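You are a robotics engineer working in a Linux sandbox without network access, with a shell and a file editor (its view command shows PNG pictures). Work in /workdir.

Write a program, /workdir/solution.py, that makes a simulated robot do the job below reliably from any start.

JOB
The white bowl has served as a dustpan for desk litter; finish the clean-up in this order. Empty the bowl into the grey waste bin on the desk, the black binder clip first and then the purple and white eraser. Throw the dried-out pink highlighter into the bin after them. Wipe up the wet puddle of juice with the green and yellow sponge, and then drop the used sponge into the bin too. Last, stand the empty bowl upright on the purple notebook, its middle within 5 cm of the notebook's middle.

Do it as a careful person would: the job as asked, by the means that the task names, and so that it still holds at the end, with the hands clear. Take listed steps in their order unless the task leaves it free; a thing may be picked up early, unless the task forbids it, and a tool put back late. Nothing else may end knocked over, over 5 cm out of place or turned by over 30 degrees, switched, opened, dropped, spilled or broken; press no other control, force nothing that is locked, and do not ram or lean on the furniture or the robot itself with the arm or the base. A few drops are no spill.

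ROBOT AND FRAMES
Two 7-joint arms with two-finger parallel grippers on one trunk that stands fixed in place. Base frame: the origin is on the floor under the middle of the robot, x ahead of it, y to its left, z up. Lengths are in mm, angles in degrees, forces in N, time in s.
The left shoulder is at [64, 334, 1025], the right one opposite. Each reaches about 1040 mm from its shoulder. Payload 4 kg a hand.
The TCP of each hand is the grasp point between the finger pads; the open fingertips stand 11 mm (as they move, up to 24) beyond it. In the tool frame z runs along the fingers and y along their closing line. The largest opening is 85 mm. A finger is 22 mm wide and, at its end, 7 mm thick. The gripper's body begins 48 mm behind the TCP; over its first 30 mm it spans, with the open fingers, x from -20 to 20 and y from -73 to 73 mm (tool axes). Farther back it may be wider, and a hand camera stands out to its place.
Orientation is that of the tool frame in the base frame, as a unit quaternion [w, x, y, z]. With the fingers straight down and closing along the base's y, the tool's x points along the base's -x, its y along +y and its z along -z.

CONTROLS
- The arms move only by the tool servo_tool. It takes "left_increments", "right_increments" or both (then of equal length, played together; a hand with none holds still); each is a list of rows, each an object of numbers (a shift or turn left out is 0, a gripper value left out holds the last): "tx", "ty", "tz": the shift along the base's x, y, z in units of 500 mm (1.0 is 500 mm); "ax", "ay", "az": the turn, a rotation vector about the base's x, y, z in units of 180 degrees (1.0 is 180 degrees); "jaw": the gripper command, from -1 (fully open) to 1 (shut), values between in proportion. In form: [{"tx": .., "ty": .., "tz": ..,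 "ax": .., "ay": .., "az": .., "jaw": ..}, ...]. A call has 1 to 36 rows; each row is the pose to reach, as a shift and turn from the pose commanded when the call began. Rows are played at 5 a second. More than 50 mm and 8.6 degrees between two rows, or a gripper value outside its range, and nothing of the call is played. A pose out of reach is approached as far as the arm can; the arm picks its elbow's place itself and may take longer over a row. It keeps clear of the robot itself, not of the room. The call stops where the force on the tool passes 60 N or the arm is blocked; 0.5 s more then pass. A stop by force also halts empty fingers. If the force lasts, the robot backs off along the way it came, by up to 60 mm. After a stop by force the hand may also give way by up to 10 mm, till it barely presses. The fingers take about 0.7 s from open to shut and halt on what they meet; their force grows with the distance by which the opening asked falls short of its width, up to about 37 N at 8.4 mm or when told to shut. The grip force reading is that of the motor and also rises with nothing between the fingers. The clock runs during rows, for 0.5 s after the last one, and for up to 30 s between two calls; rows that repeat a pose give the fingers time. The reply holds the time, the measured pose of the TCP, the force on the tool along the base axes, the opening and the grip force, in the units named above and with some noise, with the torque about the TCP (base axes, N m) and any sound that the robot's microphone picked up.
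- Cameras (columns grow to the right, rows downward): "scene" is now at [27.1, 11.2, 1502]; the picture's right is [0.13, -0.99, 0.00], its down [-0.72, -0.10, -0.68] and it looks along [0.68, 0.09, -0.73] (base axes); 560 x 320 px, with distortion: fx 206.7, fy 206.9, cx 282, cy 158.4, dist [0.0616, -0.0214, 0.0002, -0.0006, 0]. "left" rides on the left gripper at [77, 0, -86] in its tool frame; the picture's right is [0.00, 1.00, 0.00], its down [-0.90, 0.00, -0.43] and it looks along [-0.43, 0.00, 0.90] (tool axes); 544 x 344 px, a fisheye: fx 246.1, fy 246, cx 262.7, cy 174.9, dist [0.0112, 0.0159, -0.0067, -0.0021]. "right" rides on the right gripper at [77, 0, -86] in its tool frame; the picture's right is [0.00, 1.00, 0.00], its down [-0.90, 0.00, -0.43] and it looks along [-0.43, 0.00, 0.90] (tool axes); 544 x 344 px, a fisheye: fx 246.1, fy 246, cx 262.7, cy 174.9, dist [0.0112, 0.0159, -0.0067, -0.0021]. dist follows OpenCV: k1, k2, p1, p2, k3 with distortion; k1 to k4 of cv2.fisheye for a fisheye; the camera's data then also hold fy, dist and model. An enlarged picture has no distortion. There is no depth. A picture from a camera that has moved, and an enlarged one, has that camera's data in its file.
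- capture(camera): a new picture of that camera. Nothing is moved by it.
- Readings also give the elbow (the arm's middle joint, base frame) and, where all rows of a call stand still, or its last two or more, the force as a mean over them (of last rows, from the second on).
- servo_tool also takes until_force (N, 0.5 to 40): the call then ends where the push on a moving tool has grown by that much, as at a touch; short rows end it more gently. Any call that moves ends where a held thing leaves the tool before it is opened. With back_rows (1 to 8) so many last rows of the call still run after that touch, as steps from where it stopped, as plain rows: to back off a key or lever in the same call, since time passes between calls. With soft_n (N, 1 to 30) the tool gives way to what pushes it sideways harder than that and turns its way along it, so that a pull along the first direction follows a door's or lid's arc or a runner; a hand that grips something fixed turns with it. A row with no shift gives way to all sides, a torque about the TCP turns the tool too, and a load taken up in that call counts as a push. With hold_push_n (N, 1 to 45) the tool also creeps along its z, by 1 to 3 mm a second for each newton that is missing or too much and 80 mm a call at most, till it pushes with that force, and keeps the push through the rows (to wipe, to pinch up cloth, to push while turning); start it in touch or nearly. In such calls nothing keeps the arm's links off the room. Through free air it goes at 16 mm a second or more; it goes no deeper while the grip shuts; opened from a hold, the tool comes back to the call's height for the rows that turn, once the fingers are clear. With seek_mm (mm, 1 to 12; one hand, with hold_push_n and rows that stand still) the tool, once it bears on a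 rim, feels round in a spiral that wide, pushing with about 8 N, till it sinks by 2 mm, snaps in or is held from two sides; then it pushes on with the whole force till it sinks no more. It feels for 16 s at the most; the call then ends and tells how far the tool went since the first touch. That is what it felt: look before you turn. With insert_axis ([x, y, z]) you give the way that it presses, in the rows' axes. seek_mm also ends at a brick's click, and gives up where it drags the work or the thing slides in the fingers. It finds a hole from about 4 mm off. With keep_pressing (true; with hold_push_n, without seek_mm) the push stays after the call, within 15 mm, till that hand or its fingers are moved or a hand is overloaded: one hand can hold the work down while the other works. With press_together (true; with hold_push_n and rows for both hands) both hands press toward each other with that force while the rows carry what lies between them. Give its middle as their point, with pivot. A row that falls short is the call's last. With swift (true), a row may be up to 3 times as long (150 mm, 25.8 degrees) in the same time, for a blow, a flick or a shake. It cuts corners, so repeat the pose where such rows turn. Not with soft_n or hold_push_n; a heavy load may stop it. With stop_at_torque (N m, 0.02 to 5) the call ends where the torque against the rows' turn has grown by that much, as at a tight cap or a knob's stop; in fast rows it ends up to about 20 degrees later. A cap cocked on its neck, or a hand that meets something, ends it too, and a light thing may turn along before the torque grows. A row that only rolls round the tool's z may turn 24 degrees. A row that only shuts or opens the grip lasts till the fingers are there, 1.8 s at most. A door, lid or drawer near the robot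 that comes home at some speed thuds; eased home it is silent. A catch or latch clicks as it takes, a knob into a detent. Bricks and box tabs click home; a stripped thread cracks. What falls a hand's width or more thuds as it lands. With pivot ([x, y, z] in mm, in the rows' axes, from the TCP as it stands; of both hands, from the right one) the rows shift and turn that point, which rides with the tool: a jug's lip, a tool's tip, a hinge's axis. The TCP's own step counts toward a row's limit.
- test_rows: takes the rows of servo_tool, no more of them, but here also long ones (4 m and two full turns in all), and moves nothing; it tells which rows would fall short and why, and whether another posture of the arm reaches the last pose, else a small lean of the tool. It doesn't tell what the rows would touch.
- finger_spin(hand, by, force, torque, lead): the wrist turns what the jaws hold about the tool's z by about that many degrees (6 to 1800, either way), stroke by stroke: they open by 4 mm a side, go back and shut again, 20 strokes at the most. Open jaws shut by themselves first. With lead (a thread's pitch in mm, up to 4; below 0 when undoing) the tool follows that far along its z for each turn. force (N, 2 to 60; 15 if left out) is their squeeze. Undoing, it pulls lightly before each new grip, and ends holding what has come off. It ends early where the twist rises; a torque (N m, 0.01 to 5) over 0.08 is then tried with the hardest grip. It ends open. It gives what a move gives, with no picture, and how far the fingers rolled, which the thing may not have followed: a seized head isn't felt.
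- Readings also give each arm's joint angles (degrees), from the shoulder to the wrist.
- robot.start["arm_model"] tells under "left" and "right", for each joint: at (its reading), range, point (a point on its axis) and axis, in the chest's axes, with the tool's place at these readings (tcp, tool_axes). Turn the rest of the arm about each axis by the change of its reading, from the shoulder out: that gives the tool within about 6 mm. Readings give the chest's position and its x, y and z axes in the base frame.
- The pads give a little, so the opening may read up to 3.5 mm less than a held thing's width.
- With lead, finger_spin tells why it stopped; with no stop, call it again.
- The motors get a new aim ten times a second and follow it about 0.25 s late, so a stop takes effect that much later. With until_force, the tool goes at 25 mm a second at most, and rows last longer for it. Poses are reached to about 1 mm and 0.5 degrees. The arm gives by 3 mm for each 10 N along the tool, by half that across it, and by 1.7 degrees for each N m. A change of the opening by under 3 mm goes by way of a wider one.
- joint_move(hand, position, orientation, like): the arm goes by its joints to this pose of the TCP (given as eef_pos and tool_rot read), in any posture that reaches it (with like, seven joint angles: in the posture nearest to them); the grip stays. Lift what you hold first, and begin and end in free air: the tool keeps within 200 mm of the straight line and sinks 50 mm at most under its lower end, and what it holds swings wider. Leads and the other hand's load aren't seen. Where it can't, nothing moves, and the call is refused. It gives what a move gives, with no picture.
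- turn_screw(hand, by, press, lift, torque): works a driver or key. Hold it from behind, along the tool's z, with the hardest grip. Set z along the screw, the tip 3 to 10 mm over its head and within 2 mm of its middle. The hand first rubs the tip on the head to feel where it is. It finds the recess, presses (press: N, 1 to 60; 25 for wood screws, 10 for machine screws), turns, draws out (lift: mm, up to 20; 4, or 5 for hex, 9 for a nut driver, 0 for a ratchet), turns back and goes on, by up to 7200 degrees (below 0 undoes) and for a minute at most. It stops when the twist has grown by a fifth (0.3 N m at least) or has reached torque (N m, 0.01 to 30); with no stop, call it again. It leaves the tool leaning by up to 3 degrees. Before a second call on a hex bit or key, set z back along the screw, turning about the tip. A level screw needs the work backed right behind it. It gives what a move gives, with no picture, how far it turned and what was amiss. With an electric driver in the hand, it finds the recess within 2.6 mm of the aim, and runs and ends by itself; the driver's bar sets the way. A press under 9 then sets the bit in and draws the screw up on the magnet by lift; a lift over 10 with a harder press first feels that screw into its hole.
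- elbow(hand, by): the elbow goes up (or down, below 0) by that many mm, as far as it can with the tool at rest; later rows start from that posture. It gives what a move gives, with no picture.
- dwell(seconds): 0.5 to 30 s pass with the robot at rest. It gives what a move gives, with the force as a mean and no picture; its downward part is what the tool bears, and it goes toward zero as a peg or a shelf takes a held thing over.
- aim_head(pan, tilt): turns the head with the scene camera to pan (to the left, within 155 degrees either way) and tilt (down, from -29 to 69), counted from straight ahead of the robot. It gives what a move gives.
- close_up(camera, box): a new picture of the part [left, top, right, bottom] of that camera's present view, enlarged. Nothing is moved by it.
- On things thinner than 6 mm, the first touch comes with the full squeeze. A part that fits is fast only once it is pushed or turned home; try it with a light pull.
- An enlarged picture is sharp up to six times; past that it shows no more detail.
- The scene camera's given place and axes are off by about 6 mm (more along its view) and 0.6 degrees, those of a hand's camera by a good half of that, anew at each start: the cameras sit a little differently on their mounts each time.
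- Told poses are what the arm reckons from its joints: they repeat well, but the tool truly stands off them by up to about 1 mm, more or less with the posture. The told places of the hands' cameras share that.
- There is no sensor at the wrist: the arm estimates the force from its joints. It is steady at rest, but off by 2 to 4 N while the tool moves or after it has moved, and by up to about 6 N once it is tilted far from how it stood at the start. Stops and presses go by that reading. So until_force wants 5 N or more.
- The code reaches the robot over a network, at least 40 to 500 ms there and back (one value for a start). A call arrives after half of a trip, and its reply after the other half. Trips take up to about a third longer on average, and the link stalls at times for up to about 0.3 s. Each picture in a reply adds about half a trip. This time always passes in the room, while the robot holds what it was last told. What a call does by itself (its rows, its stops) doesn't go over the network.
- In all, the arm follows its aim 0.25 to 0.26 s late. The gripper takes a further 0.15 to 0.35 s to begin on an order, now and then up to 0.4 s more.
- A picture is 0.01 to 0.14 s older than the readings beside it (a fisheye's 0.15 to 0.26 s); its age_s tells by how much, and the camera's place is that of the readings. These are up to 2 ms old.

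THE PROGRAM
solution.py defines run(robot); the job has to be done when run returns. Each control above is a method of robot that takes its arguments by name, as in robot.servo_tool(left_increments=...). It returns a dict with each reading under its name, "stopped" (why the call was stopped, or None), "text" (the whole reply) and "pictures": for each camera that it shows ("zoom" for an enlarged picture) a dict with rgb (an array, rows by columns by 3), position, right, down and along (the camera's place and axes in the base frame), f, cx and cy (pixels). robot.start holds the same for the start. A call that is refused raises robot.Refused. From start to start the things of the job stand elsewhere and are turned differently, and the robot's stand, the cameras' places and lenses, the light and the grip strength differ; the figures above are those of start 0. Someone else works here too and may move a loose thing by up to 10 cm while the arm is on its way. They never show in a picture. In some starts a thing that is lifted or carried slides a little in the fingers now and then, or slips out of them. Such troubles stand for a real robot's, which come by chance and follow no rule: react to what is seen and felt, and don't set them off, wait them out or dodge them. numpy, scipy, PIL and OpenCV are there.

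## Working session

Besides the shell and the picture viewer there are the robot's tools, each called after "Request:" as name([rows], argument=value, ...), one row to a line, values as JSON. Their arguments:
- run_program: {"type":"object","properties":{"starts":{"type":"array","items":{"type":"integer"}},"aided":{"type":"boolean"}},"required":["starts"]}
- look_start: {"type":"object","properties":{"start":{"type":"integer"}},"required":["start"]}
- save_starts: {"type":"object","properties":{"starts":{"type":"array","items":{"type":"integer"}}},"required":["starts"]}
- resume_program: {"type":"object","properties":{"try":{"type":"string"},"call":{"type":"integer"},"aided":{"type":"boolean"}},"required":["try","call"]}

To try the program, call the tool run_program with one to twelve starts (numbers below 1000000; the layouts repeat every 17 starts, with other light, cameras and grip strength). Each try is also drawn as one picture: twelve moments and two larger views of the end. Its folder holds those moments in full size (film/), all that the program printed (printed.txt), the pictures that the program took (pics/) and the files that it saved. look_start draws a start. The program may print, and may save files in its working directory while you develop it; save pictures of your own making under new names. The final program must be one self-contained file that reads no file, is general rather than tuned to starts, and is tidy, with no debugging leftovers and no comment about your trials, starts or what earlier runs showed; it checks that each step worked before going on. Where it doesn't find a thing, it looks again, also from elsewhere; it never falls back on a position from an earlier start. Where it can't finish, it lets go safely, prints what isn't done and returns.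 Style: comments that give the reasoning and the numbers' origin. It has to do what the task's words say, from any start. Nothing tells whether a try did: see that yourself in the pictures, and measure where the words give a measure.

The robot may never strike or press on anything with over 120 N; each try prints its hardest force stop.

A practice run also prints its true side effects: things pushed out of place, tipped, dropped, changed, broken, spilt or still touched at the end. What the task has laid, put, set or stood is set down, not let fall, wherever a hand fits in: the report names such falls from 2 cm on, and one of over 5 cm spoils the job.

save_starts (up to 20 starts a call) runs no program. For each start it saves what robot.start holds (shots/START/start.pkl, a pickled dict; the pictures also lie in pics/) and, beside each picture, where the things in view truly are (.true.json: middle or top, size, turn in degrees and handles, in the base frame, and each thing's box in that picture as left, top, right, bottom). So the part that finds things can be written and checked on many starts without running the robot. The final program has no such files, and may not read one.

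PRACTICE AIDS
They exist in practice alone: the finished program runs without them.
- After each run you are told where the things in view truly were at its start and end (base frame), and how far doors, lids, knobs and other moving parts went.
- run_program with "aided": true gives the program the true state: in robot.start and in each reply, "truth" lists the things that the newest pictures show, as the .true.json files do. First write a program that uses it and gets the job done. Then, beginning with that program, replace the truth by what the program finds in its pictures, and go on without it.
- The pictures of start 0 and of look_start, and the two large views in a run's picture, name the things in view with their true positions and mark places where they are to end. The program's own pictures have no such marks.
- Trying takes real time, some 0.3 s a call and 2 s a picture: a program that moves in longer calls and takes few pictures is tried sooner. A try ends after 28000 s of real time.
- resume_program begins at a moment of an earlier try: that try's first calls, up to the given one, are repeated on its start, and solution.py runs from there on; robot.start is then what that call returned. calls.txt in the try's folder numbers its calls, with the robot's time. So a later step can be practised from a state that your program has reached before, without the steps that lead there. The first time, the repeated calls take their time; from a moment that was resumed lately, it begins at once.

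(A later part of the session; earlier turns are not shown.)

Request:
run_program(starts=[239,251,252,253,254,256,257,258])

```text
start 239: the program ran to its end; ended at 233 s after 113 calls; force stops 0; side effects: none; picture: runs/016_start239/film.png
truly, at the start (base frame, mm): binder clip middle [500.0, -358.0, 766.0], turned -174.0 degrees; waste bin middle [524.0, 52.0, 885.0], turned 91.0 degrees; eraser middle [496.0, -371.0, 770.0], turned -175.0 degrees; highlighter middle [690.0, -130.0, 758.0], turned -90.0 degrees; sponge middle [686.0, -500.0, 766.0]; cereal bowl middle [495.0, -359.0, 784.0], turned 96.0 degrees; notebook middle [542.0, 472.0, 756.0], turned -31.0 degrees
truly, at the end (base frame, mm): waste bin middle [524.0, 52.0, 885.0], turned 91.0 degrees; cereal bowl middle [546.0, 468.0, 797.0], turned -173.0 degrees; notebook middle [542.0, 472.0, 756.0], turned -31.0 degrees
truly, parts that move: record player start key slides from 0 (shut) to 2 (open) mm: -0 at the start, -0 to -0 on the way, -0 at the end; record player volume knob turns from -140 (shut) to 140 (open) degrees: -140 at the start, -140 to -140 on the way, -140 at the end; speed switch slides from 0 (shut) to 30 (open) mm: 0 at the start, 0 to 0 on the way, 0 at the end; platter turns from 0 (shut) to 360 (open) degrees: -0 at the start, -0 to -0 on the way, -0 at the end; tonearm turns from 14 (shut) to -2 (open) degrees: 13.9 at the start, 13.9 to 13.9 on the way, 13.9 at the end; tape rewind key slides from 0 (shut) to 2 (open) mm: -0 at the start, -0 to -0 on the way, -0 at the end; tape stop key slides from 0 (shut) to 2 (open) mm: -0 at the start, -0 to -0 on the way, -0 at the end; tape play key slides from 0 (shut) to 2 (open) mm: -0 at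 the start, -0 to -0 on the way, -0 at the end
steps done 7 clock 232.9 cpu 10

start 251: the program ran to its end; ended at 226 s after 124 calls; force stops 0; side effects: none; picture: runs/016_start251/film.png
truly, at the start (base frame, mm): binder clip middle [570.0, -171.0, 766.0], turned 0.0 degrees; waste bin middle [537.0, 154.0, 885.0], turned -178.0 degrees; eraser middle [575.0, -158.0, 770.0], turned -1.0 degrees; highlighter middle [531.0, -61.0, 758.0], turned -169.0 degrees; sponge middle [517.0, -511.0, 766.0]; cereal bowl middle [575.0, -170.0, 784.0], turned -90.0 degrees; notebook middle [590.0, 475.0, 756.0], turned -130.0 degrees
truly, at the end (base frame, mm): waste bin middle [537.0, 154.0, 885.0], turned -178.0 degrees; cereal bowl middle [588.0, 473.0, 797.0], turned -12.0 degrees; notebook middle [590.0, 475.0, 756.0], turned -130.0 degrees
truly, parts that move: tape stop key slides from 0 (shut) to 2 (open) mm: -0 at the start, -0 to -0 on the way, -0 at the end; platter turns from 0 (shut) to 360 (open) degrees: -0 at the start, -0 to -0 on the way, -0 at the end; tape rewind key slides from 0 (shut) to 2 (open) mm: -0 at the start, -0 to -0 on the way, -0 at the end; tape play key slides from 0 (shut) to 2 (open) mm: -0 at the start, -0 to -0 on the way, -0 at the end; speed switch slides from 0 (shut) to 30 (open) mm: 0 at the start, 0 to 0 on the way, 0 at the end; tape record key slides from 0 (shut) to 2 (open) mm: -0 at the start, -0 to -0 on the way, -0 at the end; tape recorder lid turns from 0 (shut) to 100 (open) degrees: -0 at the start, -0 to -0 on the way, -0 at the end; record player start key slides from 0 (shut) to 2 (open) mm: -0 at the start, -0 to -0 on the way, -0 at the end
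steps done 7 clock 225.6 cpu 11

start 252: the program ran to its end; ended at 254 s after 120 calls; force stops 0; side effects: none; picture: runs/016_start252/film.png
truly, at the start (base frame, mm): binder clip middle [523.0, -136.0, 766.0], turned -55.0 degrees; waste bin middle [575.0, 100.0, 885.0], turned -90.0 degrees; eraser middle [536.0, -133.0, 770.0], turned -56.0 degrees; highlighter middle [690.0, -130.0, 758.0], turned -90.0 degrees; sponge middle [478.0, -567.0, 766.0]; cereal bowl middle [526.0, -140.0, 784.0], turned -145.0 degrees; notebook middle [636.0, 465.0, 756.0], turned -173.0 degrees
truly, at the end (base frame, mm): waste bin middle [575.0, 100.0, 885.0], turned -90.0 degrees; cereal bowl middle [627.0, 465.0, 797.0], turned -69.0 degrees; notebook middle [636.0, 465.0, 756.0], turned -173.0 degrees
truly, parts that move: tape stop key slides from 0 (shut) to 2 (open) mm: -0 at the start, -0 to -0 on the way, -0 at the end; tape rewind key slides from 0 (shut) to 2 (open) mm: -0 at the start, -0 to -0 on the way, -0 at the end; tape play key slides from 0 (shut) to 2 (open) mm: -0 at the start, -0 to -0 on the way, -0 at the end; speed switch slides from 0 (shut) to 30 (open) mm: 0 at the start, 0 to 0 on the way, 0 at the end; tape record key slides from 0 (shut) to 2 (open) mm: -0 at the start, -0 to -0 on the way, -0 at the end; tape recorder lid turns from 0 (shut) to 100 (open) degrees: -0 at the start, -0 to -0 on the way, -0 at the end; platter turns from 0 (shut) to 360 (open) degrees: -0 at the start, -0 to -0 on the way, -0 at the end; record player start key slides from 0 (shut) to 2 (open) mm: -0 at the start, -0 to -0 on the way, -0 at the end
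steps done 7 clock 254.0 cpu 11

start 253: the program ran to its end; ended at 233 s after 115 calls; force stops 0; side effects: none; picture: runs/016_start253/film.png
truly, at the start (base frame, mm): binder clip middle [526.0, -125.0, 766.0], turned 1.0 degrees; waste bin middle [489.0, 120.0, 885.0], turned 102.0 degrees; eraser middle [531.0, -112.0, 770.0], turned 0.0 degrees; highlighter middle [640.0, -130.0, 758.0], turned -90.0 degrees; sponge middle [542.0, -540.0, 766.0]; cereal bowl middle [531.0, -124.0, 784.0], turned -89.0 degrees; notebook middle [549.0, 450.0, 756.0], turned -161.0 degrees
truly, at the end (base frame, mm): waste bin middle [489.0, 120.0, 885.0], turned 102.0 degrees; cereal bowl middle [545.0, 452.0, 797.0], turned -28.0 degrees; notebook middle [549.0, 450.0, 756.0], turned -160.0 degrees; left tempo fader middle [452.0, -808.0, 791.0], slid to 18.0 (shut 0.0, open 36.0); left play key middle [435.0, -832.0, 787.0], slid to -0.0 (shut 0.0, open 2.0)
truly, parts that move: tape recorder lid turns from 0 (shut) to 100 (open) degrees: -0 at the start, -0 to -0 on the way, -0 at the end; tape stop key slides from 0 (shut) to 2 (open) mm: -0 at the start, -0 to -0 on the way, -0 at the end; tape rewind key slides from 0 (shut) to 2 (open) mm: -0 at the start, -0 to -0 on the way, -0 at the end; tape play key slides from 0 (shut) to 2 (open) mm: -0 at the start, -0 to -0 on the way, -0 at the end; tape record key slides from 0 (shut) to 2 (open) mm: -0 at the start, -0 to -0 on the way, -0 at the end; speed switch slides from 0 (shut) to 30 (open) mm: 0 at the start, 0 to 0 on the way, 0 at the end; platter turns from 0 (shut) to 360 (open) degrees: -0 at the start, -0 to -0 on the way, -0 at the end; record player start key slides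 from 0 (shut) to 2 (open) mm: -0 at the start, -0 to -0 on the way, -0 at the end
steps done 7 clock 232.4 cpu 11

start 254: the program ran to its end; ended at 240 s after 122 calls; force stops 0; side effects: none; picture: runs/016_start254/film.png
truly, at the start (base frame, mm): binder clip middle [559.0, -141.0, 766.0], turned -173.0 degrees; waste bin middle [540.0, 149.0, 885.0], turned 94.0 degrees; eraser middle [556.0, -154.0, 770.0], turned -174.0 degrees; highlighter middle [647.0, -29.0, 758.0], turned 175.0 degrees; sponge middle [556.0, -554.0, 766.0]; cereal bowl middle [554.0, -142.0, 784.0], turned 97.0 degrees; notebook middle [529.0, 426.0, 756.0], turned -12.0 degrees
truly, at the end (base frame, mm): binder clip middle [506.0, 213.0, 756.0], turned -72.0 degrees; waste bin middle [540.0, 149.0, 885.0], turned 94.0 degrees; eraser middle [538.0, 83.0, 760.0], turned 147.0 degrees; highlighter middle [551.0, 179.0, 762.0], turned 166.0 degrees; sponge middle [530.0, 152.0, 779.0]; cereal bowl middle [554.0, -142.0, 784.0], turned 97.0 degrees; notebook middle [529.0, 426.0, 756.0], turned -12.0 degrees
truly, parts that move: tape stop key slides from 0 (shut) to 2 (open) mm: -0 at the start, -0 to -0 on the way, -0 at the end; tape rewind key slides from 0 (shut) to 2 (open) mm: -0 at the start, -0 to -0 on the way, -0 at the end; tape play key slides from 0 (shut) to 2 (open) mm: -0 at the start, -0 to -0 on the way, -0 at the end; tape record key slides from 0 (shut) to 2 (open) mm: -0 at the start, -0 to -0 on the way, -0 at the end; speed switch slides from 0 (shut) to 30 (open) mm: 0 at the start, 0 to 0 on the way, 0 at the end; tape recorder lid turns from 0 (shut) to 100 (open) degrees: -0 at the start, -0 to -0 on the way, -0 at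 the end; platter turns from 0 (shut) to 360 (open) degrees: -0 at the start, -0 to -0 on the way, -0 at the end; top desk drawers desk drawer slides from 0 (shut) to 385 (open) mm: 0 at the start, 0 to 0 on the way, 0 at the end
Trying again: the binder clip is not in the hand
Trying again: the sponge is not to be seen in the bin
Giving up: the sponge is nowhere to be seen. Not done: drop the sponge into the bin; stand the bowl on the notebook.
steps done 5 clock 239.7 cpu 13

start 256: the program ran to its end; ended at 222 s after 125 calls; force stops 0; side effects: none; picture: runs/016_start256/film.png
truly, at the start (base frame, mm): binder clip middle [500.0, -358.0, 766.0], turned -174.0 degrees; waste bin middle [524.0, 52.0, 885.0], turned 91.0 degrees; eraser middle [496.0, -371.0, 770.0], turned -175.0 degrees; highlighter middle [690.0, -130.0, 758.0], turned -90.0 degrees; sponge middle [686.0, -500.0, 766.0]; cereal bowl middle [495.0, -359.0, 784.0], turned 96.0 degrees; notebook middle [542.0, 472.0, 756.0], turned -31.0 degrees
truly, at the end (base frame, mm): waste bin middle [524.0, 52.0, 885.0], turned 91.0 degrees; sponge middle [572.0, 77.0, 785.0]; cereal bowl middle [557.0, 465.0, 797.0], turned -168.0 degrees; notebook middle [542.0, 472.0, 756.0], turned -31.0 degrees
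truly, parts that move: record player start key slides from 0 (shut) to 2 (open) mm: -0 at the start, -0 to -0 on the way, -0 at the end; record player volume knob turns from -140 (shut) to 140 (open) degrees: -140 at the start, -140 to -140 on the way, -140 at the end; speed switch slides from 0 (shut) to 30 (open) mm: 0 at the start, 0 to 0 on the way, 0 at the end; tape stop key slides from 0 (shut) to 2 (open) mm: -0 at the start, -0 to -0 on the way, -0 at the end; tape rewind key slides from 0 (shut) to 2 (open) mm: -0 at the start, -0 to -0 on the way, -0 at the end; tape play key slides from 0 (shut) to 2 (open) mm: -0 at the start, -0 to -0 on the way, -0 at the end; platter turns from 0 (shut) to 360 (open) degrees: -0 at the start, -0 to -0 on the way, -0 at the end; tonearm turns from 14 (shut) to -2 (open) degrees: 13.9 at the start, 13.9 to 13.9 on the way, 13.9 at the end
Trying again: the binder clip is not in the hand
steps done 7 clock 222.4 cpu 13

start 257: the program ran to its end; ended at 231 s after 130 calls; force stops 0; side effects: none; picture: runs/016_start257/film.png
truly, at the start (base frame, mm): binder clip middle [463.0, -244.0, 766.0], turned 90.0 degrees; waste bin middle [525.0, 50.0, 885.0], turned -90.0 degrees; eraser middle [450.0, -239.0, 770.0], turned 89.0 degrees; highlighter middle [606.0, -138.0, 758.0], turned 34.0 degrees; sponge middle [608.0, -564.0, 766.0]; cereal bowl middle [462.0, -239.0, 784.0], turned 0.0 degrees; notebook middle [517.0, 408.0, 756.0], turned -128.0 degrees
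truly, at the end (base frame, mm): waste bin middle [525.0, 50.0, 885.0], turned -90.0 degrees; cereal bowl middle [525.0, 413.0, 797.0], turned 73.0 degrees; notebook middle [517.0, 408.0, 756.0], turned -128.0 degrees
truly, parts that move: tape stop key slides from 0 (shut) to 2 (open) mm: -0 at the start, -0 to -0 on the way, -0 at the end; speed switch slides from 0 (shut) to 30 (open) mm: 0 at the start, 0 to 0 on the way, 0 at the end; tape rewind key slides from 0 (shut) to 2 (open) mm: -0 at the start, -0 to -0 on the way, -0 at the end; tape play key slides from 0 (shut) to 2 (open) mm: -0 at the start, -0 to -0 on the way, -0 at the end; tape record key slides from 0 (shut) to 2 (open) mm: -0 at the start, -0 to -0 on the way, -0 at the end; record player start key slides from 0 (shut) to 2 (open) mm: -0 at the start, -0 to -0 on the way, -0 at the end; platter turns from 0 (shut) to 360 (open) degrees: -0 at the start, -0 to -0 on the way, -0 at the end; record player volume knob turns from -140 (shut) to 140 (open) degrees: -140 at the start, -140 to -140 on the way, -140 at the end
Trying again: the binder clip is not in the hand
steps done 7 clock 231.3 cpu 13

start 258: the program ran to its end; ended at 264 s after 123 calls; force stops 0; side effects: none; picture: runs/016_start258/film.png
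truly, at the start (base frame, mm): binder clip middle [423.0, -138.0, 766.0], turned -179.0 degrees; waste bin middle [422.0, 141.0, 885.0], turned 4.0 degrees; eraser middle [418.0, -151.0, 770.0], turned 180.0 degrees; highlighter middle [590.0, -80.0, 758.0], turned -90.0 degrees; sponge middle [435.0, -387.0, 766.0]; cereal bowl middle [418.0, -139.0, 784.0], turned 91.0 degrees; notebook middle [461.0, 463.0, 756.0], turned 162.0 degrees
truly, at the end (base frame, mm): waste bin middle [422.0, 141.0, 885.0], turned 4.0 degrees; highlighter middle [451.0, 112.0, 762.0], turned 16.0 degrees; sponge middle [417.0, 165.0, 779.0]; cereal bowl middle [455.0, 450.0, 797.0], turned -118.0 degrees; notebook middle [461.0, 463.0, 756.0], turned 162.0 degrees; left tempo fader middle [402.0, -758.0, 791.0], slid to 18.0 (shut 0.0, open 36.0); left play key middle [385.0, -782.0, 787.0], slid to -0.0 (shut 0.0, open 2.0); left pad mode key middle [403.0, -780.0, 787.0], slid to -0.0 (shut 0.0, open 2.0); left deck first pad middle [419.0, -780.0, 787.0], slid to -0.0 (shut 0.0, open 2.0); left cue key middle [384.0, -808.0, 787.0], slid to -0.0 (shut 0.0, open 2.0); left deck second pad middle [418.0, -799.0, 787.0], slid to -0.0 (shut 0.0, open 2.0); left beat key middle [384.0, -834.0, 787.0], slid to -0.0 (shut 0.0, open 2.0); left deck third pad middle [418.0, -819.0, 787.0], slid to -0.0 (shut 0.0, open 2.0); left jog wheel middle [479.0, -802.0, 793.0], turned to -0.0 degrees (shut 0.0, open 360.0); left deck fourth pad middle [418.0, -838.0, 787.0], slid to -0.0 (shut 0.0, open 2.0); crossfader middle [381.0, -871.0, 792.0], slid to 0.8 (shut 0.0, open 42.0)
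truly, parts that move: tape stop key slides from 0 (shut) to 2 (open) mm: -0 at the start, -0 to -0 on the way, -0 at the end; tape rewind key slides from 0 (shut) to 2 (open) mm: -0 at the start, -0 to -0 on the way, -0 at the end; speed switch slides from 0 (shut) to 30 (open) mm: 0 at the start, 0 to 0 on the way, 0 at the end; tape play key slides from 0 (shut) to 2 (open) mm: -0 at the start, -0 to -0 on the way, -0 at the end; tape record key slides from 0 (shut) to 2 (open) mm: -0 at the start, -0 to -0 on the way, -0 at the end; record player start key slides from 0 (shut) to 2 (open) mm: -0 at the start, -0 to -0 on the way, -0 at the end; platter turns from 0 (shut) to 360 (open) degrees: -0 at the start, -0 to -0 on the way, -0 at the end; tape recorder lid turns from 0 (shut) to 100 (open) degrees: -0 at the start, -0 to -0 on the way, -0 at the end
steps done 7 clock 263.9 cpu 11
```

```bash
cd /workdir && ls && wc -l src/* && cat src/00_head.py src/10_picture.py src/20_find.py
```

```text
build.sh
collect.py
dev.py
devtail.py
ed.py
exp_bowl.py
explib.py
hm.py
lg.py
mont.py
pics
pm.py
runs
shots
solution.py
src
start0
t1.py
t10.py
t11.py
t12.py
t13.py
t14.py
t15.py
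t16.py
t17.py
t18.py
t19.py
t2.py
t20.py
t3.py
t4.py
t5.py
t6.py
t7.py
t8.py
t9.py
tools_truth.py
view
vis0.py
   77 src/00_head.py
  118 src/10_picture.py
  246 src/20_find.py
   69 src/30_desk.py
  228 src/40_arm.py
  485 src/50_job.py
 1223 total
"""Desk clean-up: bowl contents, highlighter and sponge into the bin, puddle wiped, bowl on the notebook.

The right hand clears and wipes; the left hand, which alone reaches the notebook, carries the bowl.
Lengths are in mm and angles in degrees, in the base frame. A hand pose is the vector
[x, y, z, yaw, lean_x, lean_y]: the TCP, the turn about the vertical (0: hand camera on the
robot's side) and how far the wrist leans away from the vertical towards x and y.
"""
import contextlib
import itertools
from collections import namedtuple

import cv2
import numpy as np
from scipy import ndimage, optimize
from scipy.spatial.transform import Rotation

# Sizes of the furniture and of the things of the job, as measured on them.
DESK_Z = 750.0
BIN_HEIGHT, BIN_RADIUS, BIN_FOOT_RADIUS = 270.0, 120.0, 95.0
BIN_TOP = DESK_Z + BIN_HEIGHT
BOWL_HEIGHT, BOWL_RADIUS, BOWL_FLOOR = 68.0, 75.0, 8.0
# Walls as (radius, height) pairs. The bowl's is read off its silhouette and is 4 mm thick.
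BIN_OUTSIDE = np.array([(BIN_FOOT_RADIUS, 0), (BIN_RADIUS, BIN_HEIGHT), (0, BIN_HEIGHT)])
BOWL_OUTSIDE = np.array([(32, 0), (51, 18), (61, 30), (68, 42), (73, 55), (75, 68), (0, 68)], float)
BOWL_INSIDE = np.array([(0, 8), (30, 8), (37, 12), (48, 21), (57.5, 32), (64, 43), (69, 55), (71, 68)], float)
NOTEBOOK_SIZE = (210.0, 155.0, 13.0)
SPONGE_SIZE = (90.0, 60.0, 32.0)
HIGHLIGHTER_SIZE = (122.0, 17.0, 17.0)
ERASER_SIZE, SLEEVE_LENGTH = (62.0, 22.0, 12.0), 40.0       # the sleeve is its purple part
CLIP_SIZE = (20.0, 32.0, 17.0)          # the black body; the wire handles continue its first axis
CLUTTER_HEIGHT = 60.0                   # the record player, the tallest neighbour of the job's things
# The part of the desk's plane that is searched (x from, x to, y from, y to): what the arms can reach.
WORK_AREA = (280.0, 880.0, -800.0, 760.0)
UP = np.array([0.0, 0.0, 1.0])
CUBE = np.array(list(itertools.product((-1, 1), repeat=3)))


class NotDone(Exception):
    """A step cannot be done or cannot be confirmed."""


class Mishap(Exception):
    """Something went wrong that another attempt may put right."""


def first(found):
    return next(filter(None, found), None)


def heading(vector):
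    return np.degrees(np.arctan2(vector[..., 1], vector[..., 0]))


def direction(angle):
    return np.stack([np.cos(np.radians(angle)), np.sin(np.radians(angle))], axis=-1)


def wrap(angle, period=360.0):
    return (angle + period / 2) % period - period / 2


def distance(a, b):
    """Distance seen from above."""
    return np.hypot(a[..., 0] - b[..., 0], a[..., 1] - b[..., 1])


def about_vertical(angle):
    return Rotation.from_rotvec(np.multiply.outer(angle, UP), degrees=True)


def square(centre, half):
    return centre[0] - half, centre[0] + half, centre[1] - half, centre[1] + half


def circle(centre, radius, z, count=24):
    return np.c_[centre[:2] + radius * direction(np.arange(count) * 360.0 / count), np.full(count, z)]


# ---------------------------------------------------------------- pictures

def camera_frame(data, mount_error):
    """A camera's true place and axes, given its shift (mm) and turn (degrees) on its mount, in its own axes."""
    axes = np.column_stack([data[key] for key in ('right', 'down', 'along')])
    return data['position'] + axes @ mount_error[:3], axes @ Rotation.from_rotvec(mount_error[3:], degrees=True).as_matrix()


def relative_colour(rgb):
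    """Channels: log(red/green), log(green/blue) and log brightness, each minus the wood's value.

    Ratios do not change in shadows, and the wood takes out the exposure and the colour cast,
    which differ from camera to camera. Wood is the commonest bright colour near (0.29, 0.43);
    the warmest light takes the white of wall and bowl only to about (0.15, 0.2).
    """
    logs = np.log(cv2.GaussianBlur(rgb.astype(np.float32), (0, 0), 0.8) + 4)
    colour = np.dstack([logs[..., 0] - logs[..., 1], logs[..., 1] - logs[..., 2], logs.mean(axis=2)])
    pixels = colour[::2, ::2].reshape(-1, 3)
    weights = np.exp(2 * pixels[:, 2] - (((pixels[:, :2] - (0.29, 0.43)) / (0.1, 0.11))**2).sum(axis=1) / 2)
    counts, reds, yellows = np.histogram2d(*pixels[:, :2].T, bins=(50, 30), range=((0.05, 0.55), (0.18, 0.78)), weights=weights)
    i, j = np.unravel_index(ndimage.gaussian_filter(counts, 1.5).argmax(), counts.shape)
    wood = pixels[(abs(pixels[:, 0] - reds[i] - 0.005) < 0.04) & (abs(pixels[:, 1] - yellows[j] - 0.01) < 0.07)]
    return colour - (np.median(wood, axis=0) if len(wood) else 0)


class Picture:
    """A picture with its camera model and its colours relative to the desk's wood."""

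    def __init__(self, data, mount_error=np.zeros(6)):
        self.data = data
        self.colour = relative_colour(data['rgb'])
        self.hidden = np.zeros(data['rgb'].shape[:2], np.uint8)
        self.calibrate(mount_error)

    def calibrate(self, mount_error):
        self.position, self.axes = camera_frame(self.data, mount_error)

    def project(self, points):
        """Columns, rows and a mask of the points that fall inside the picture."""
        x, y, z = np.moveaxis((points - self.position) @ self.axes, -1, 0)
        k = self.data['dist']
        if self.data.get('model') == 'fisheye':
            r = np.hypot(x, y) + 1e-9
            t = np.arctan2(r, z)
            scale = t * (1 + t**2 * (k[0] + t**2 * (k[1] + t**2 * (k[2] + t**2 * k[3])))) / r
            a, b, inside = x * scale, y * scale, t < 1.04       # the image circle ends at about 60 degrees
        else:
            least = 0.58 * np.hypot(x, y) + 1e-9                # past 60 degrees the polynomial folds back
            a, b, inside = x / np.maximum(z, least), y / np.maximum(z, least), z > least
            r2 = a * a + b * b
            scale = 1 + r2 * (k[0] + r2 * (k[1] + r2 * k[4]))
            a, b = (a * scale + 2 * k[2] * a * b + k[3] * (r2 + 2 * a * a),
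                    b * scale + 2 * k[3] * a * b + k[2] * (r2 + 2 * b * b))
        u, v = self.data['f'] * a + self.data['cx'], self.data['fy'] * b + self.data['cy']
        rows, columns = self.hidden.shape
        return u, v, inside & (u >= 0) & (v >= 0) & (u <= columns - 1) & (v <= rows - 1)

    def hide(self, points):
        """Leave out the part of the picture that a body with these corners covers."""
        outline = cv2.convexHull(np.column_stack(self.project(points)[:2]).astype(np.int32))
        cv2.fillConvexPoly(self.hidden, outline, 1)
        cv2.polylines(self.hidden, [outline], True, 1, thickness=15)

    def sample(self, points, image=None):
        """The colours (or another image's values) at a 2-D array of points, and which of them are in view."""
        u, v, inside = self.project(points)
        u, v = u.astype(np.float32), v.astype(np.float32)
        values = cv2.remap(self.colour if image is None else image, u, v, cv2.INTER_LINEAR)
        return values, inside & (cv2.remap(self.hidden, u, v, cv2.INTER_NEAREST) == 0)

    def onto(self, points, z):
        """Where the lines of sight through these points meet the height z."""
        rays = points - self.position
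        return self.position + rays * ((z - self.position[2]) / rays[..., 2])[..., None]

    def corrected(self, points, mount_error):
        """Where points measured in this picture would lie, at their height, if the camera had that error."""
        eye, axes = camera_frame(self.data, mount_error)
        rays = (points - self.position) @ self.axes @ axes.T
        return eye[:2] + rays[:, :2] * (points[:, 2:] - eye[2]) / rays[:, 2:]


Blob = namedtuple('Blob', 'centre angle length width area points', defaults=(None,) * 4)


class TopView:
    """A picture redrawn on a level plane, where things of that height have their true shape and size."""

    def __init__(self, picture, box, z, step):
        self.step = step
        x, y = np.meshgrid(np.arange(box[0], box[1], step), np.arange(box[2], box[3], step), indexing='ij')
        self.points = np.dstack([x, y, np.full(x.shape, float(z))])
        self.colour, self.seen = picture.sample(self.points)
        self.red, self.yellow, self.light = np.moveaxis(self.colour, -1, 0)

    def disc(self, radius):
        size = 2 * max(1, round(radius / self.step)) + 1
        return cv2.getStructuringElement(cv2.MORPH_ELLIPSE, (size, size))

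    def grown(self, mask, by):
        return cv2.dilate(mask.astype(np.uint8), self.disc(by)) > 0

    def blobs(self, mask, bridge, trim, least_area):
        """Connected patches, after bridging gaps (print, glints) and trimming off thin parts (wires, noise)."""
        mask = cv2.medianBlur((mask & self.seen).astype(np.uint8), 3)
        mask = cv2.morphologyEx(mask, cv2.MORPH_CLOSE, self.disc(bridge))
        mask = cv2.morphologyEx(mask, cv2.MORPH_OPEN, self.disc(trim))
        count, labels, stats, _ = cv2.connectedComponentsWithStats(mask)
        return [blob_of(self.points[labels == label][:, :2], self.step) for label in range(1, count)
                if stats[label, cv2.CC_STAT_AREA] * self.step**2 >= least_area]


def blob_of(points, step):
    centre, (a, b), angle = cv2.minAreaRect(points.astype(np.float32))
    return Blob(np.array(centre), angle if a >= b else angle + 90, max(a, b) + step, min(a, b) + step,
                len(points) * step**2, points)


# ---------------------------------------------------------------- finding things
# Colours as (red, yellow) relative to the wood: grey and white (-0.25, -0.39), purple (0, -0.8),
# pink (0.12, -0.45), green (-0.68, -0.05), juice (0.09, 0.07). The limits lie about half way
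# between a colour and what surrounds it, so that blur does not move an outline.

def is_wood(c):
    return (abs(c[..., 0]) < 0.07) & (abs(c[..., 1]) < 0.16) & (c[..., 2] > -1.1)


def is_juice(c):
    return (c[..., 0] > 0.05) & (c[..., 0] < 0.25) & (c[..., 1] > 0) & (c[..., 1] < 0.3) & (c[..., 2] > -0.8)


def is_grey(c):
    return (abs(c[..., 0] + 0.24) < 0.09) & (abs(c[..., 1] + 0.39) < 0.14)


def is_purple(c):
    return (c[..., 1] < -0.56) & (c[..., 0] > -0.19) & (c[..., 0] < 0.25)


def is_pink(c):
    return (c[..., 0] > -0.03) & (c[..., 1] < -0.23) & (c[..., 1] > -0.68) & (c[..., 0] - c[..., 1] > 0.26)


def is_green(c):
    return (c[..., 0] < -0.38) & (c[..., 1] > -0.28)


def is_sponge(c):
    """Its green scouring side or its yellow foam."""
    return is_green(c) | ((c[..., 1] > 0.22) & (c[..., 0] < 0.03))


def correlate(image, kernel):
    return cv2.filter2D(image.astype(np.float32), -1, kernel.astype(np.float32), borderType=cv2.BORDER_CONSTANT)


def edge_field(image, faint):
    """Edges as complex numbers of twice their angle, so that dark-to-light and light-to-dark count alike.

    So do all edges that are steeper than `faint`.
    """
    image = cv2.GaussianBlur(image.astype(np.float32), (0, 0), 1.0)
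    slope = cv2.Sobel(image, cv2.CV_32F, 0, 1) + 1j * cv2.Sobel(image, cv2.CV_32F, 1, 0)
    return slope**2 / (abs(slope)**2 + faint**2)


def edge_match(edges, outline):
    """For every place of an outline, the share of it that runs along edges."""
    return (correlate(edges.real, outline.real) + correlate(edges.imag, outline.imag)) / abs(outline).sum()


def find_ring(picture, box, z, radius, least_light):
    """The middle of a level rim of known radius with a grey or white inside (bin, bowl), or None.

    Every edge votes for the middles that it is a tangent to, so a partly hidden rim is still found.
    Shading is filtered out first, and multiples of the edges' angles narrow the vote to within some 12 degrees.
    """
    step = radius / 50
    view = TopView(picture, (box[0] - radius, box[1] + radius, box[2] - radius, box[3] + radius), z, step)
    blue = view.light - view.red / 3 - 2 * view.yellow / 3
    edges = edge_field(blue - cv2.GaussianBlur(blue, (0, 0), 3), 0.15) * ~view.grown(~view.seen, 3 * step)
    i, j = np.mgrid[-54:55, -54:55]
    ring = np.exp(-(np.hypot(i, j) - 49.5)**2 / 2)
    votes = np.mean([edge_match(abs(edges) * np.exp(1j * k * np.angle(edges)), ring * np.exp(2j * k * np.arctan2(j, i)))
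                     for k in (2, 3, 4)], axis=0)
    inner = (np.hypot(i, j) < 46) & (np.hypot(i, j) > 28)
    grey = correlate(is_grey(view.colour) & view.seen & (view.light > least_light), inner)
    score = np.where(grey > 0.6 * correlate(view.seen, inner) + 1, votes, 0)
    best = np.unravel_index(score.argmax(), score.shape)
    if score[best] < 0.17:          # half a rim gathers 0.2 or more, outlines that meet by chance 0.14 at most
        return None
    near = (np.hypot(*(np.indices(score.shape) - np.reshape(best, (2, 1, 1)))) < 3) & (score > 0.8 * score[best])
    return np.average(view.points[near][:, :2], axis=0, weights=score[near] - 0.8 * score[best])


def find_bin(picture, box=WORK_AREA):
    centre = find_ring(picture, box, BIN_TOP - 2, BIN_RADIUS - 1, least_light=-2.0)
    return None if centre is None else Blob(centre, 0.0)


def find_bowl(picture, box=WORK_AREA, stands_on=DESK_Z):
    """The upright bowl, with points on its outer edge, or None."""
    z = stands_on + BOWL_HEIGHT - 2         # the rounded rim is widest 2 mm below its top
    centre = find_ring(picture, box, z, BOWL_RADIUS, least_light=-0.25)
    if centre is None:
        return None
    # The edge is where the white falls off most steeply along each radius.
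    radii, spokes = np.arange(BOWL_RADIUS - 6, BOWL_RADIUS + 7, 0.25), direction(np.arange(0, 360, 4))
    flat = centre + spokes[:, None] * radii[:, None]
    blue, seen = picture.sample(np.dstack([flat, np.full(flat.shape[:2], z)]), picture.data['rgb'][..., 2].astype(np.float32))
    fall = -ndimage.gaussian_filter1d(blue, 3, axis=1, order=1, mode='nearest')
    weight = np.maximum(fall - 0.6 * fall.max(axis=1, keepdims=True), 0) + 1e-9
    edge = weight @ radii / weight.sum(axis=1)
    clear = seen.all(axis=1) & (fall.max(axis=1) > 0.5 * np.median(fall.max(axis=1)))
    points = np.c_[centre + spokes * edge[:, None], np.full(len(edge), z)][clear]
    if len(points) < 25:
        return None
    fit = optimize.least_squares(lambda c: distance(points, c) - c[2], [*centre, BOWL_RADIUS], loss='cauchy', f_scale=0.5)
    return Blob(fit.x[:2], 0.0, points=points[abs(fit.fun) < 1.5])


def hand_camera_error(sightings):
    """How a hand camera really sits, from (picture, bowl) pairs taken from several sides.

    The bowl stays where it is while the hand turns, so whatever it seems to move is the camera's
    error. Returns the error and the misfit (mm) of the worst picture, large if the bowl was moved.
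    """
    def misfits(x):
        return [distance(picture.corrected(bowl.points, x[:6]), x[6:8]) - x[8] for picture, bowl in sightings]

    def residuals(x):
        # A picture's points share the 0.4 mm or so by which the arm's pose is off, so together they weigh as
        # a few. The last terms keep the result near what the mount allows (2.5 mm, 0.25 degrees an axis).
        return np.concatenate([m * np.sqrt(3 / len(m)) / 0.4 for m in misfits(x)]
                              + [x[:3] / 2.5, x[3:6] / 0.25, [(x[8] - BOWL_RADIUS) / 0.4]])

    x = optimize.least_squares(residuals, [0] * 6 + [*sightings[-1][1].centre, BOWL_RADIUS]).x
    return x[:6], max(np.sqrt(np.mean(m**2)) for m in misfits(x))


def scene_camera_error(picture, seen, true):
    """The least error of the scene camera's mount (4 mm, 0.4 degrees an axis) that brings seen points onto true ones."""
    def residuals(x):
        return np.r_[(picture.corrected(seen, x) - true).ravel() / 1.5, x[:3] / 4, x[3:] / 0.4]

    return optimize.least_squares(residuals, np.zeros(6)).x


def best_match(blobs, length, width, slack):
    """The patch whose outline is nearest to length x width, if within a factor of slack and filled out."""
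    def misfit(blob):
        return max(abs(np.log(blob.length / length)), abs(np.log(blob.width / width)))

    fitting = [blob for blob in blobs if misfit(blob) < np.log(slack) and blob.area > 0.4 * blob.length * blob.width]
    return min(fitting, key=misfit, default=None)


def step_for(box):
    """Fine steps for a look at one thing, coarse ones for a search of the desk."""
    return 0.5 if box[1] - box[0] < 250 else 1.5


def find_notebook(picture, box=WORK_AREA):
    """The purple cover; the bowl or the hand may cut it into pieces, as long as its corners show."""
    view = TopView(picture, box, DESK_Z + NOTEBOOK_SIZE[2], 2.0)
    pieces = view.blobs(is_purple(view.colour), 12, 4, 500)
    if not pieces:
        return None
    largest = max(pieces, key=lambda piece: piece.area)
    whole = blob_of(np.vstack([p.points for p in pieces if distance(p.centre, largest.centre) < 220]), view.step)
    fits = np.allclose((whole.length, whole.width), NOTEBOOK_SIZE[:2], rtol=0.12)
    return whole if fits else best_match(pieces, *NOTEBOOK_SIZE[:2], slack=1.12)


def find_highlighter(picture, box, possible):
    view = TopView(picture, box, DESK_Z + HIGHLIGHTER_SIZE[2] / 2, step_for(box))
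    pink = is_pink(view.colour) & (view.light > -0.55)      # the floor has a like hue, but is dark
    blobs = [blob for blob in view.blobs(pink, 6, 3, 700) if possible(blob.centre)]
    return best_match(blobs, HIGHLIGHTER_SIZE[0] - 8, HIGHLIGHTER_SIZE[1], slack=1.55)      # 8 mm of it are white


def find_sponge(picture, box, possible):
    """The sponge's green top; failing that, its whole outline, as when it has fallen over."""
    view = TopView(picture, box, DESK_Z + SPONGE_SIZE[2] - 3, step_for(box))     # its upper edges are rounded
    for colour, width, slack in ((is_green, SPONGE_SIZE[1], 1.2), (is_sponge, SPONGE_SIZE[1], 1.5)):
        blobs = [blob for blob in view.blobs(colour(view.colour), 4, 3, 2000) if possible(blob.centre)]
        sponge = best_match(blobs, SPONGE_SIZE[0], width, slack)
        if sponge:
            return sponge
    return None


def find_eraser(picture, box, possible):
    view = TopView(picture, box, DESK_Z + BOWL_FLOOR + ERASER_SIZE[2] - 1, step_for(box))
    blobs = [blob for blob in view.blobs(is_purple(view.colour), 4, 2, 250) if possible(blob.centre)]
    return best_match(blobs, SLEEVE_LENGTH, ERASER_SIZE[1], slack=1.6)


def darkness_of(view):
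    """The brightness without the clip's glints, which can be as white as the bowl, and without the eraser's dark sleeve."""
    light = np.where(is_purple(view.colour) | ~view.seen, np.maximum(view.light, 0), view.light).astype(np.float32)
    return cv2.morphologyEx(light, cv2.MORPH_OPEN, view.disc(9))


def dark_spots(picture, box, z):
    """Colourless spots of about the clip's size that are much darker than all round them, darkest first."""
    view = TopView(picture, (box[0] - 40, box[1] + 40, box[2] - 40, box[3] + 40), z, 1.5)
    core = cv2.blur(darkness_of(view), (9, 9))
    # The surround is judged by its darkest eighth, which rules out the edges and ends of large dark things.
    reach = np.round(direction(np.arange(0, 360, 15)) * 34 / view.step).astype(int)
    around = np.sort([np.roll(core, shift, axis=(0, 1)) for shift in reach], axis=0)[3]
    grey = cv2.blur((is_grey(view.colour) & view.seen).astype(np.float32), (7, 7))
    contrast = np.where(grey > 0.6, around - core, 0)
    peaks = (contrast > 0.25) & (contrast == ndimage.maximum_filter(contrast, 15))
    spots = view.points[peaks][np.argsort(-contrast[peaks])][:, :2]
    return [s for s in spots if box[0] <= s[0] <= box[1] and box[2] <= s[1] <= box[3]]


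def fit_clip(picture, spot, z):
    """The clip's wedge-shaped body near a dark spot, or None.

    Shadows beside it are as dark as it is, so a threshold would give it a wrong shape. Its known outline is
    matched instead: only in the true place is it dark inside and has an edge along all of its sides.
    """
    view = TopView(picture, square(spot, 44), z, 0.5)
    light, edges = darkness_of(view), edge_field(view.light, 0.2)
    corners = np.array([(x, y, up) for y in (-1, 1) for x, up in ((-1, -1), (-1, 1), (1, 0))]) * CLIP_SIZE / 2
    middle, half = np.r_[spot, z], 54
    best_score, best = 0.5, None        # the clip scores 0.6 or more
    for angle in range(0, 360, 4):
        outline = (picture.onto(middle + about_vertical(angle).apply(corners), z) - middle)[:, 1::-1] / view.step + half
        shape = np.zeros((2 * half + 1, 2 * half + 1), np.uint8)
        cv2.fillConvexPoly(shape, cv2.convexHull(np.round(outline * 16).astype(np.int32)), 1, shift=4)
        outside = cv2.dilate(shape, view.disc(2)) - shape
        darker = correlate(light, outside / outside.sum() - shape / shape.sum())
        score = (edge_match(edges, edge_field(shape, 10.0)) + 0.3 * darker) * (darker > 0.15)
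        score = score[half:-half, half:-half]
        if score.max() > best_score:
            i, j = np.unravel_index(score.argmax(), score.shape)
            best_score, best = score.max(), Blob(view.points[i + half, j + half, :2], float(angle))
    return best


def find_clip(picture, box, possible):
    z = DESK_Z + BOWL_FLOOR + CLIP_SIZE[2] / 2
    spots = [spot for spot in dark_spots(picture, box, z) if possible(spot)]
    clip = first(fit_clip(picture, spot, z) for spot in spots[:3])
    eraser = clip and find_eraser(picture, square(clip.centre, 80), lambda spot: distance(spot, clip.centre) < 45)
    if not eraser or abs(wrap(eraser.angle + 90 - clip.angle, 180)) > 25:
        return clip
    # Shadows blur where the body ends towards the handles. An eraser across the handles is the better guide:
    # the 22 mm wide fingers then have to go down beside it, with 5 mm to spare.
    across = direction(eraser.angle + 90)
    offset = across @ (clip.centre - eraser.centre)
    return Blob(clip.centre + across * (np.sign(offset) * (ERASER_SIZE[1] / 2 + 16) - offset), eraser.angle + 90)


def find_juice(picture, box, possible):
    """All wet patches. They are faint, so the grain of the wood and of the picture is blurred away first."""
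    view = TopView(picture, box, DESK_Z, 1.5)
    wet = is_juice(cv2.GaussianBlur(view.colour, (0, 0), 1.3))
    return [blob for blob in view.blobs(wet, 3, 3, 80) if possible(blob.centre)]
```

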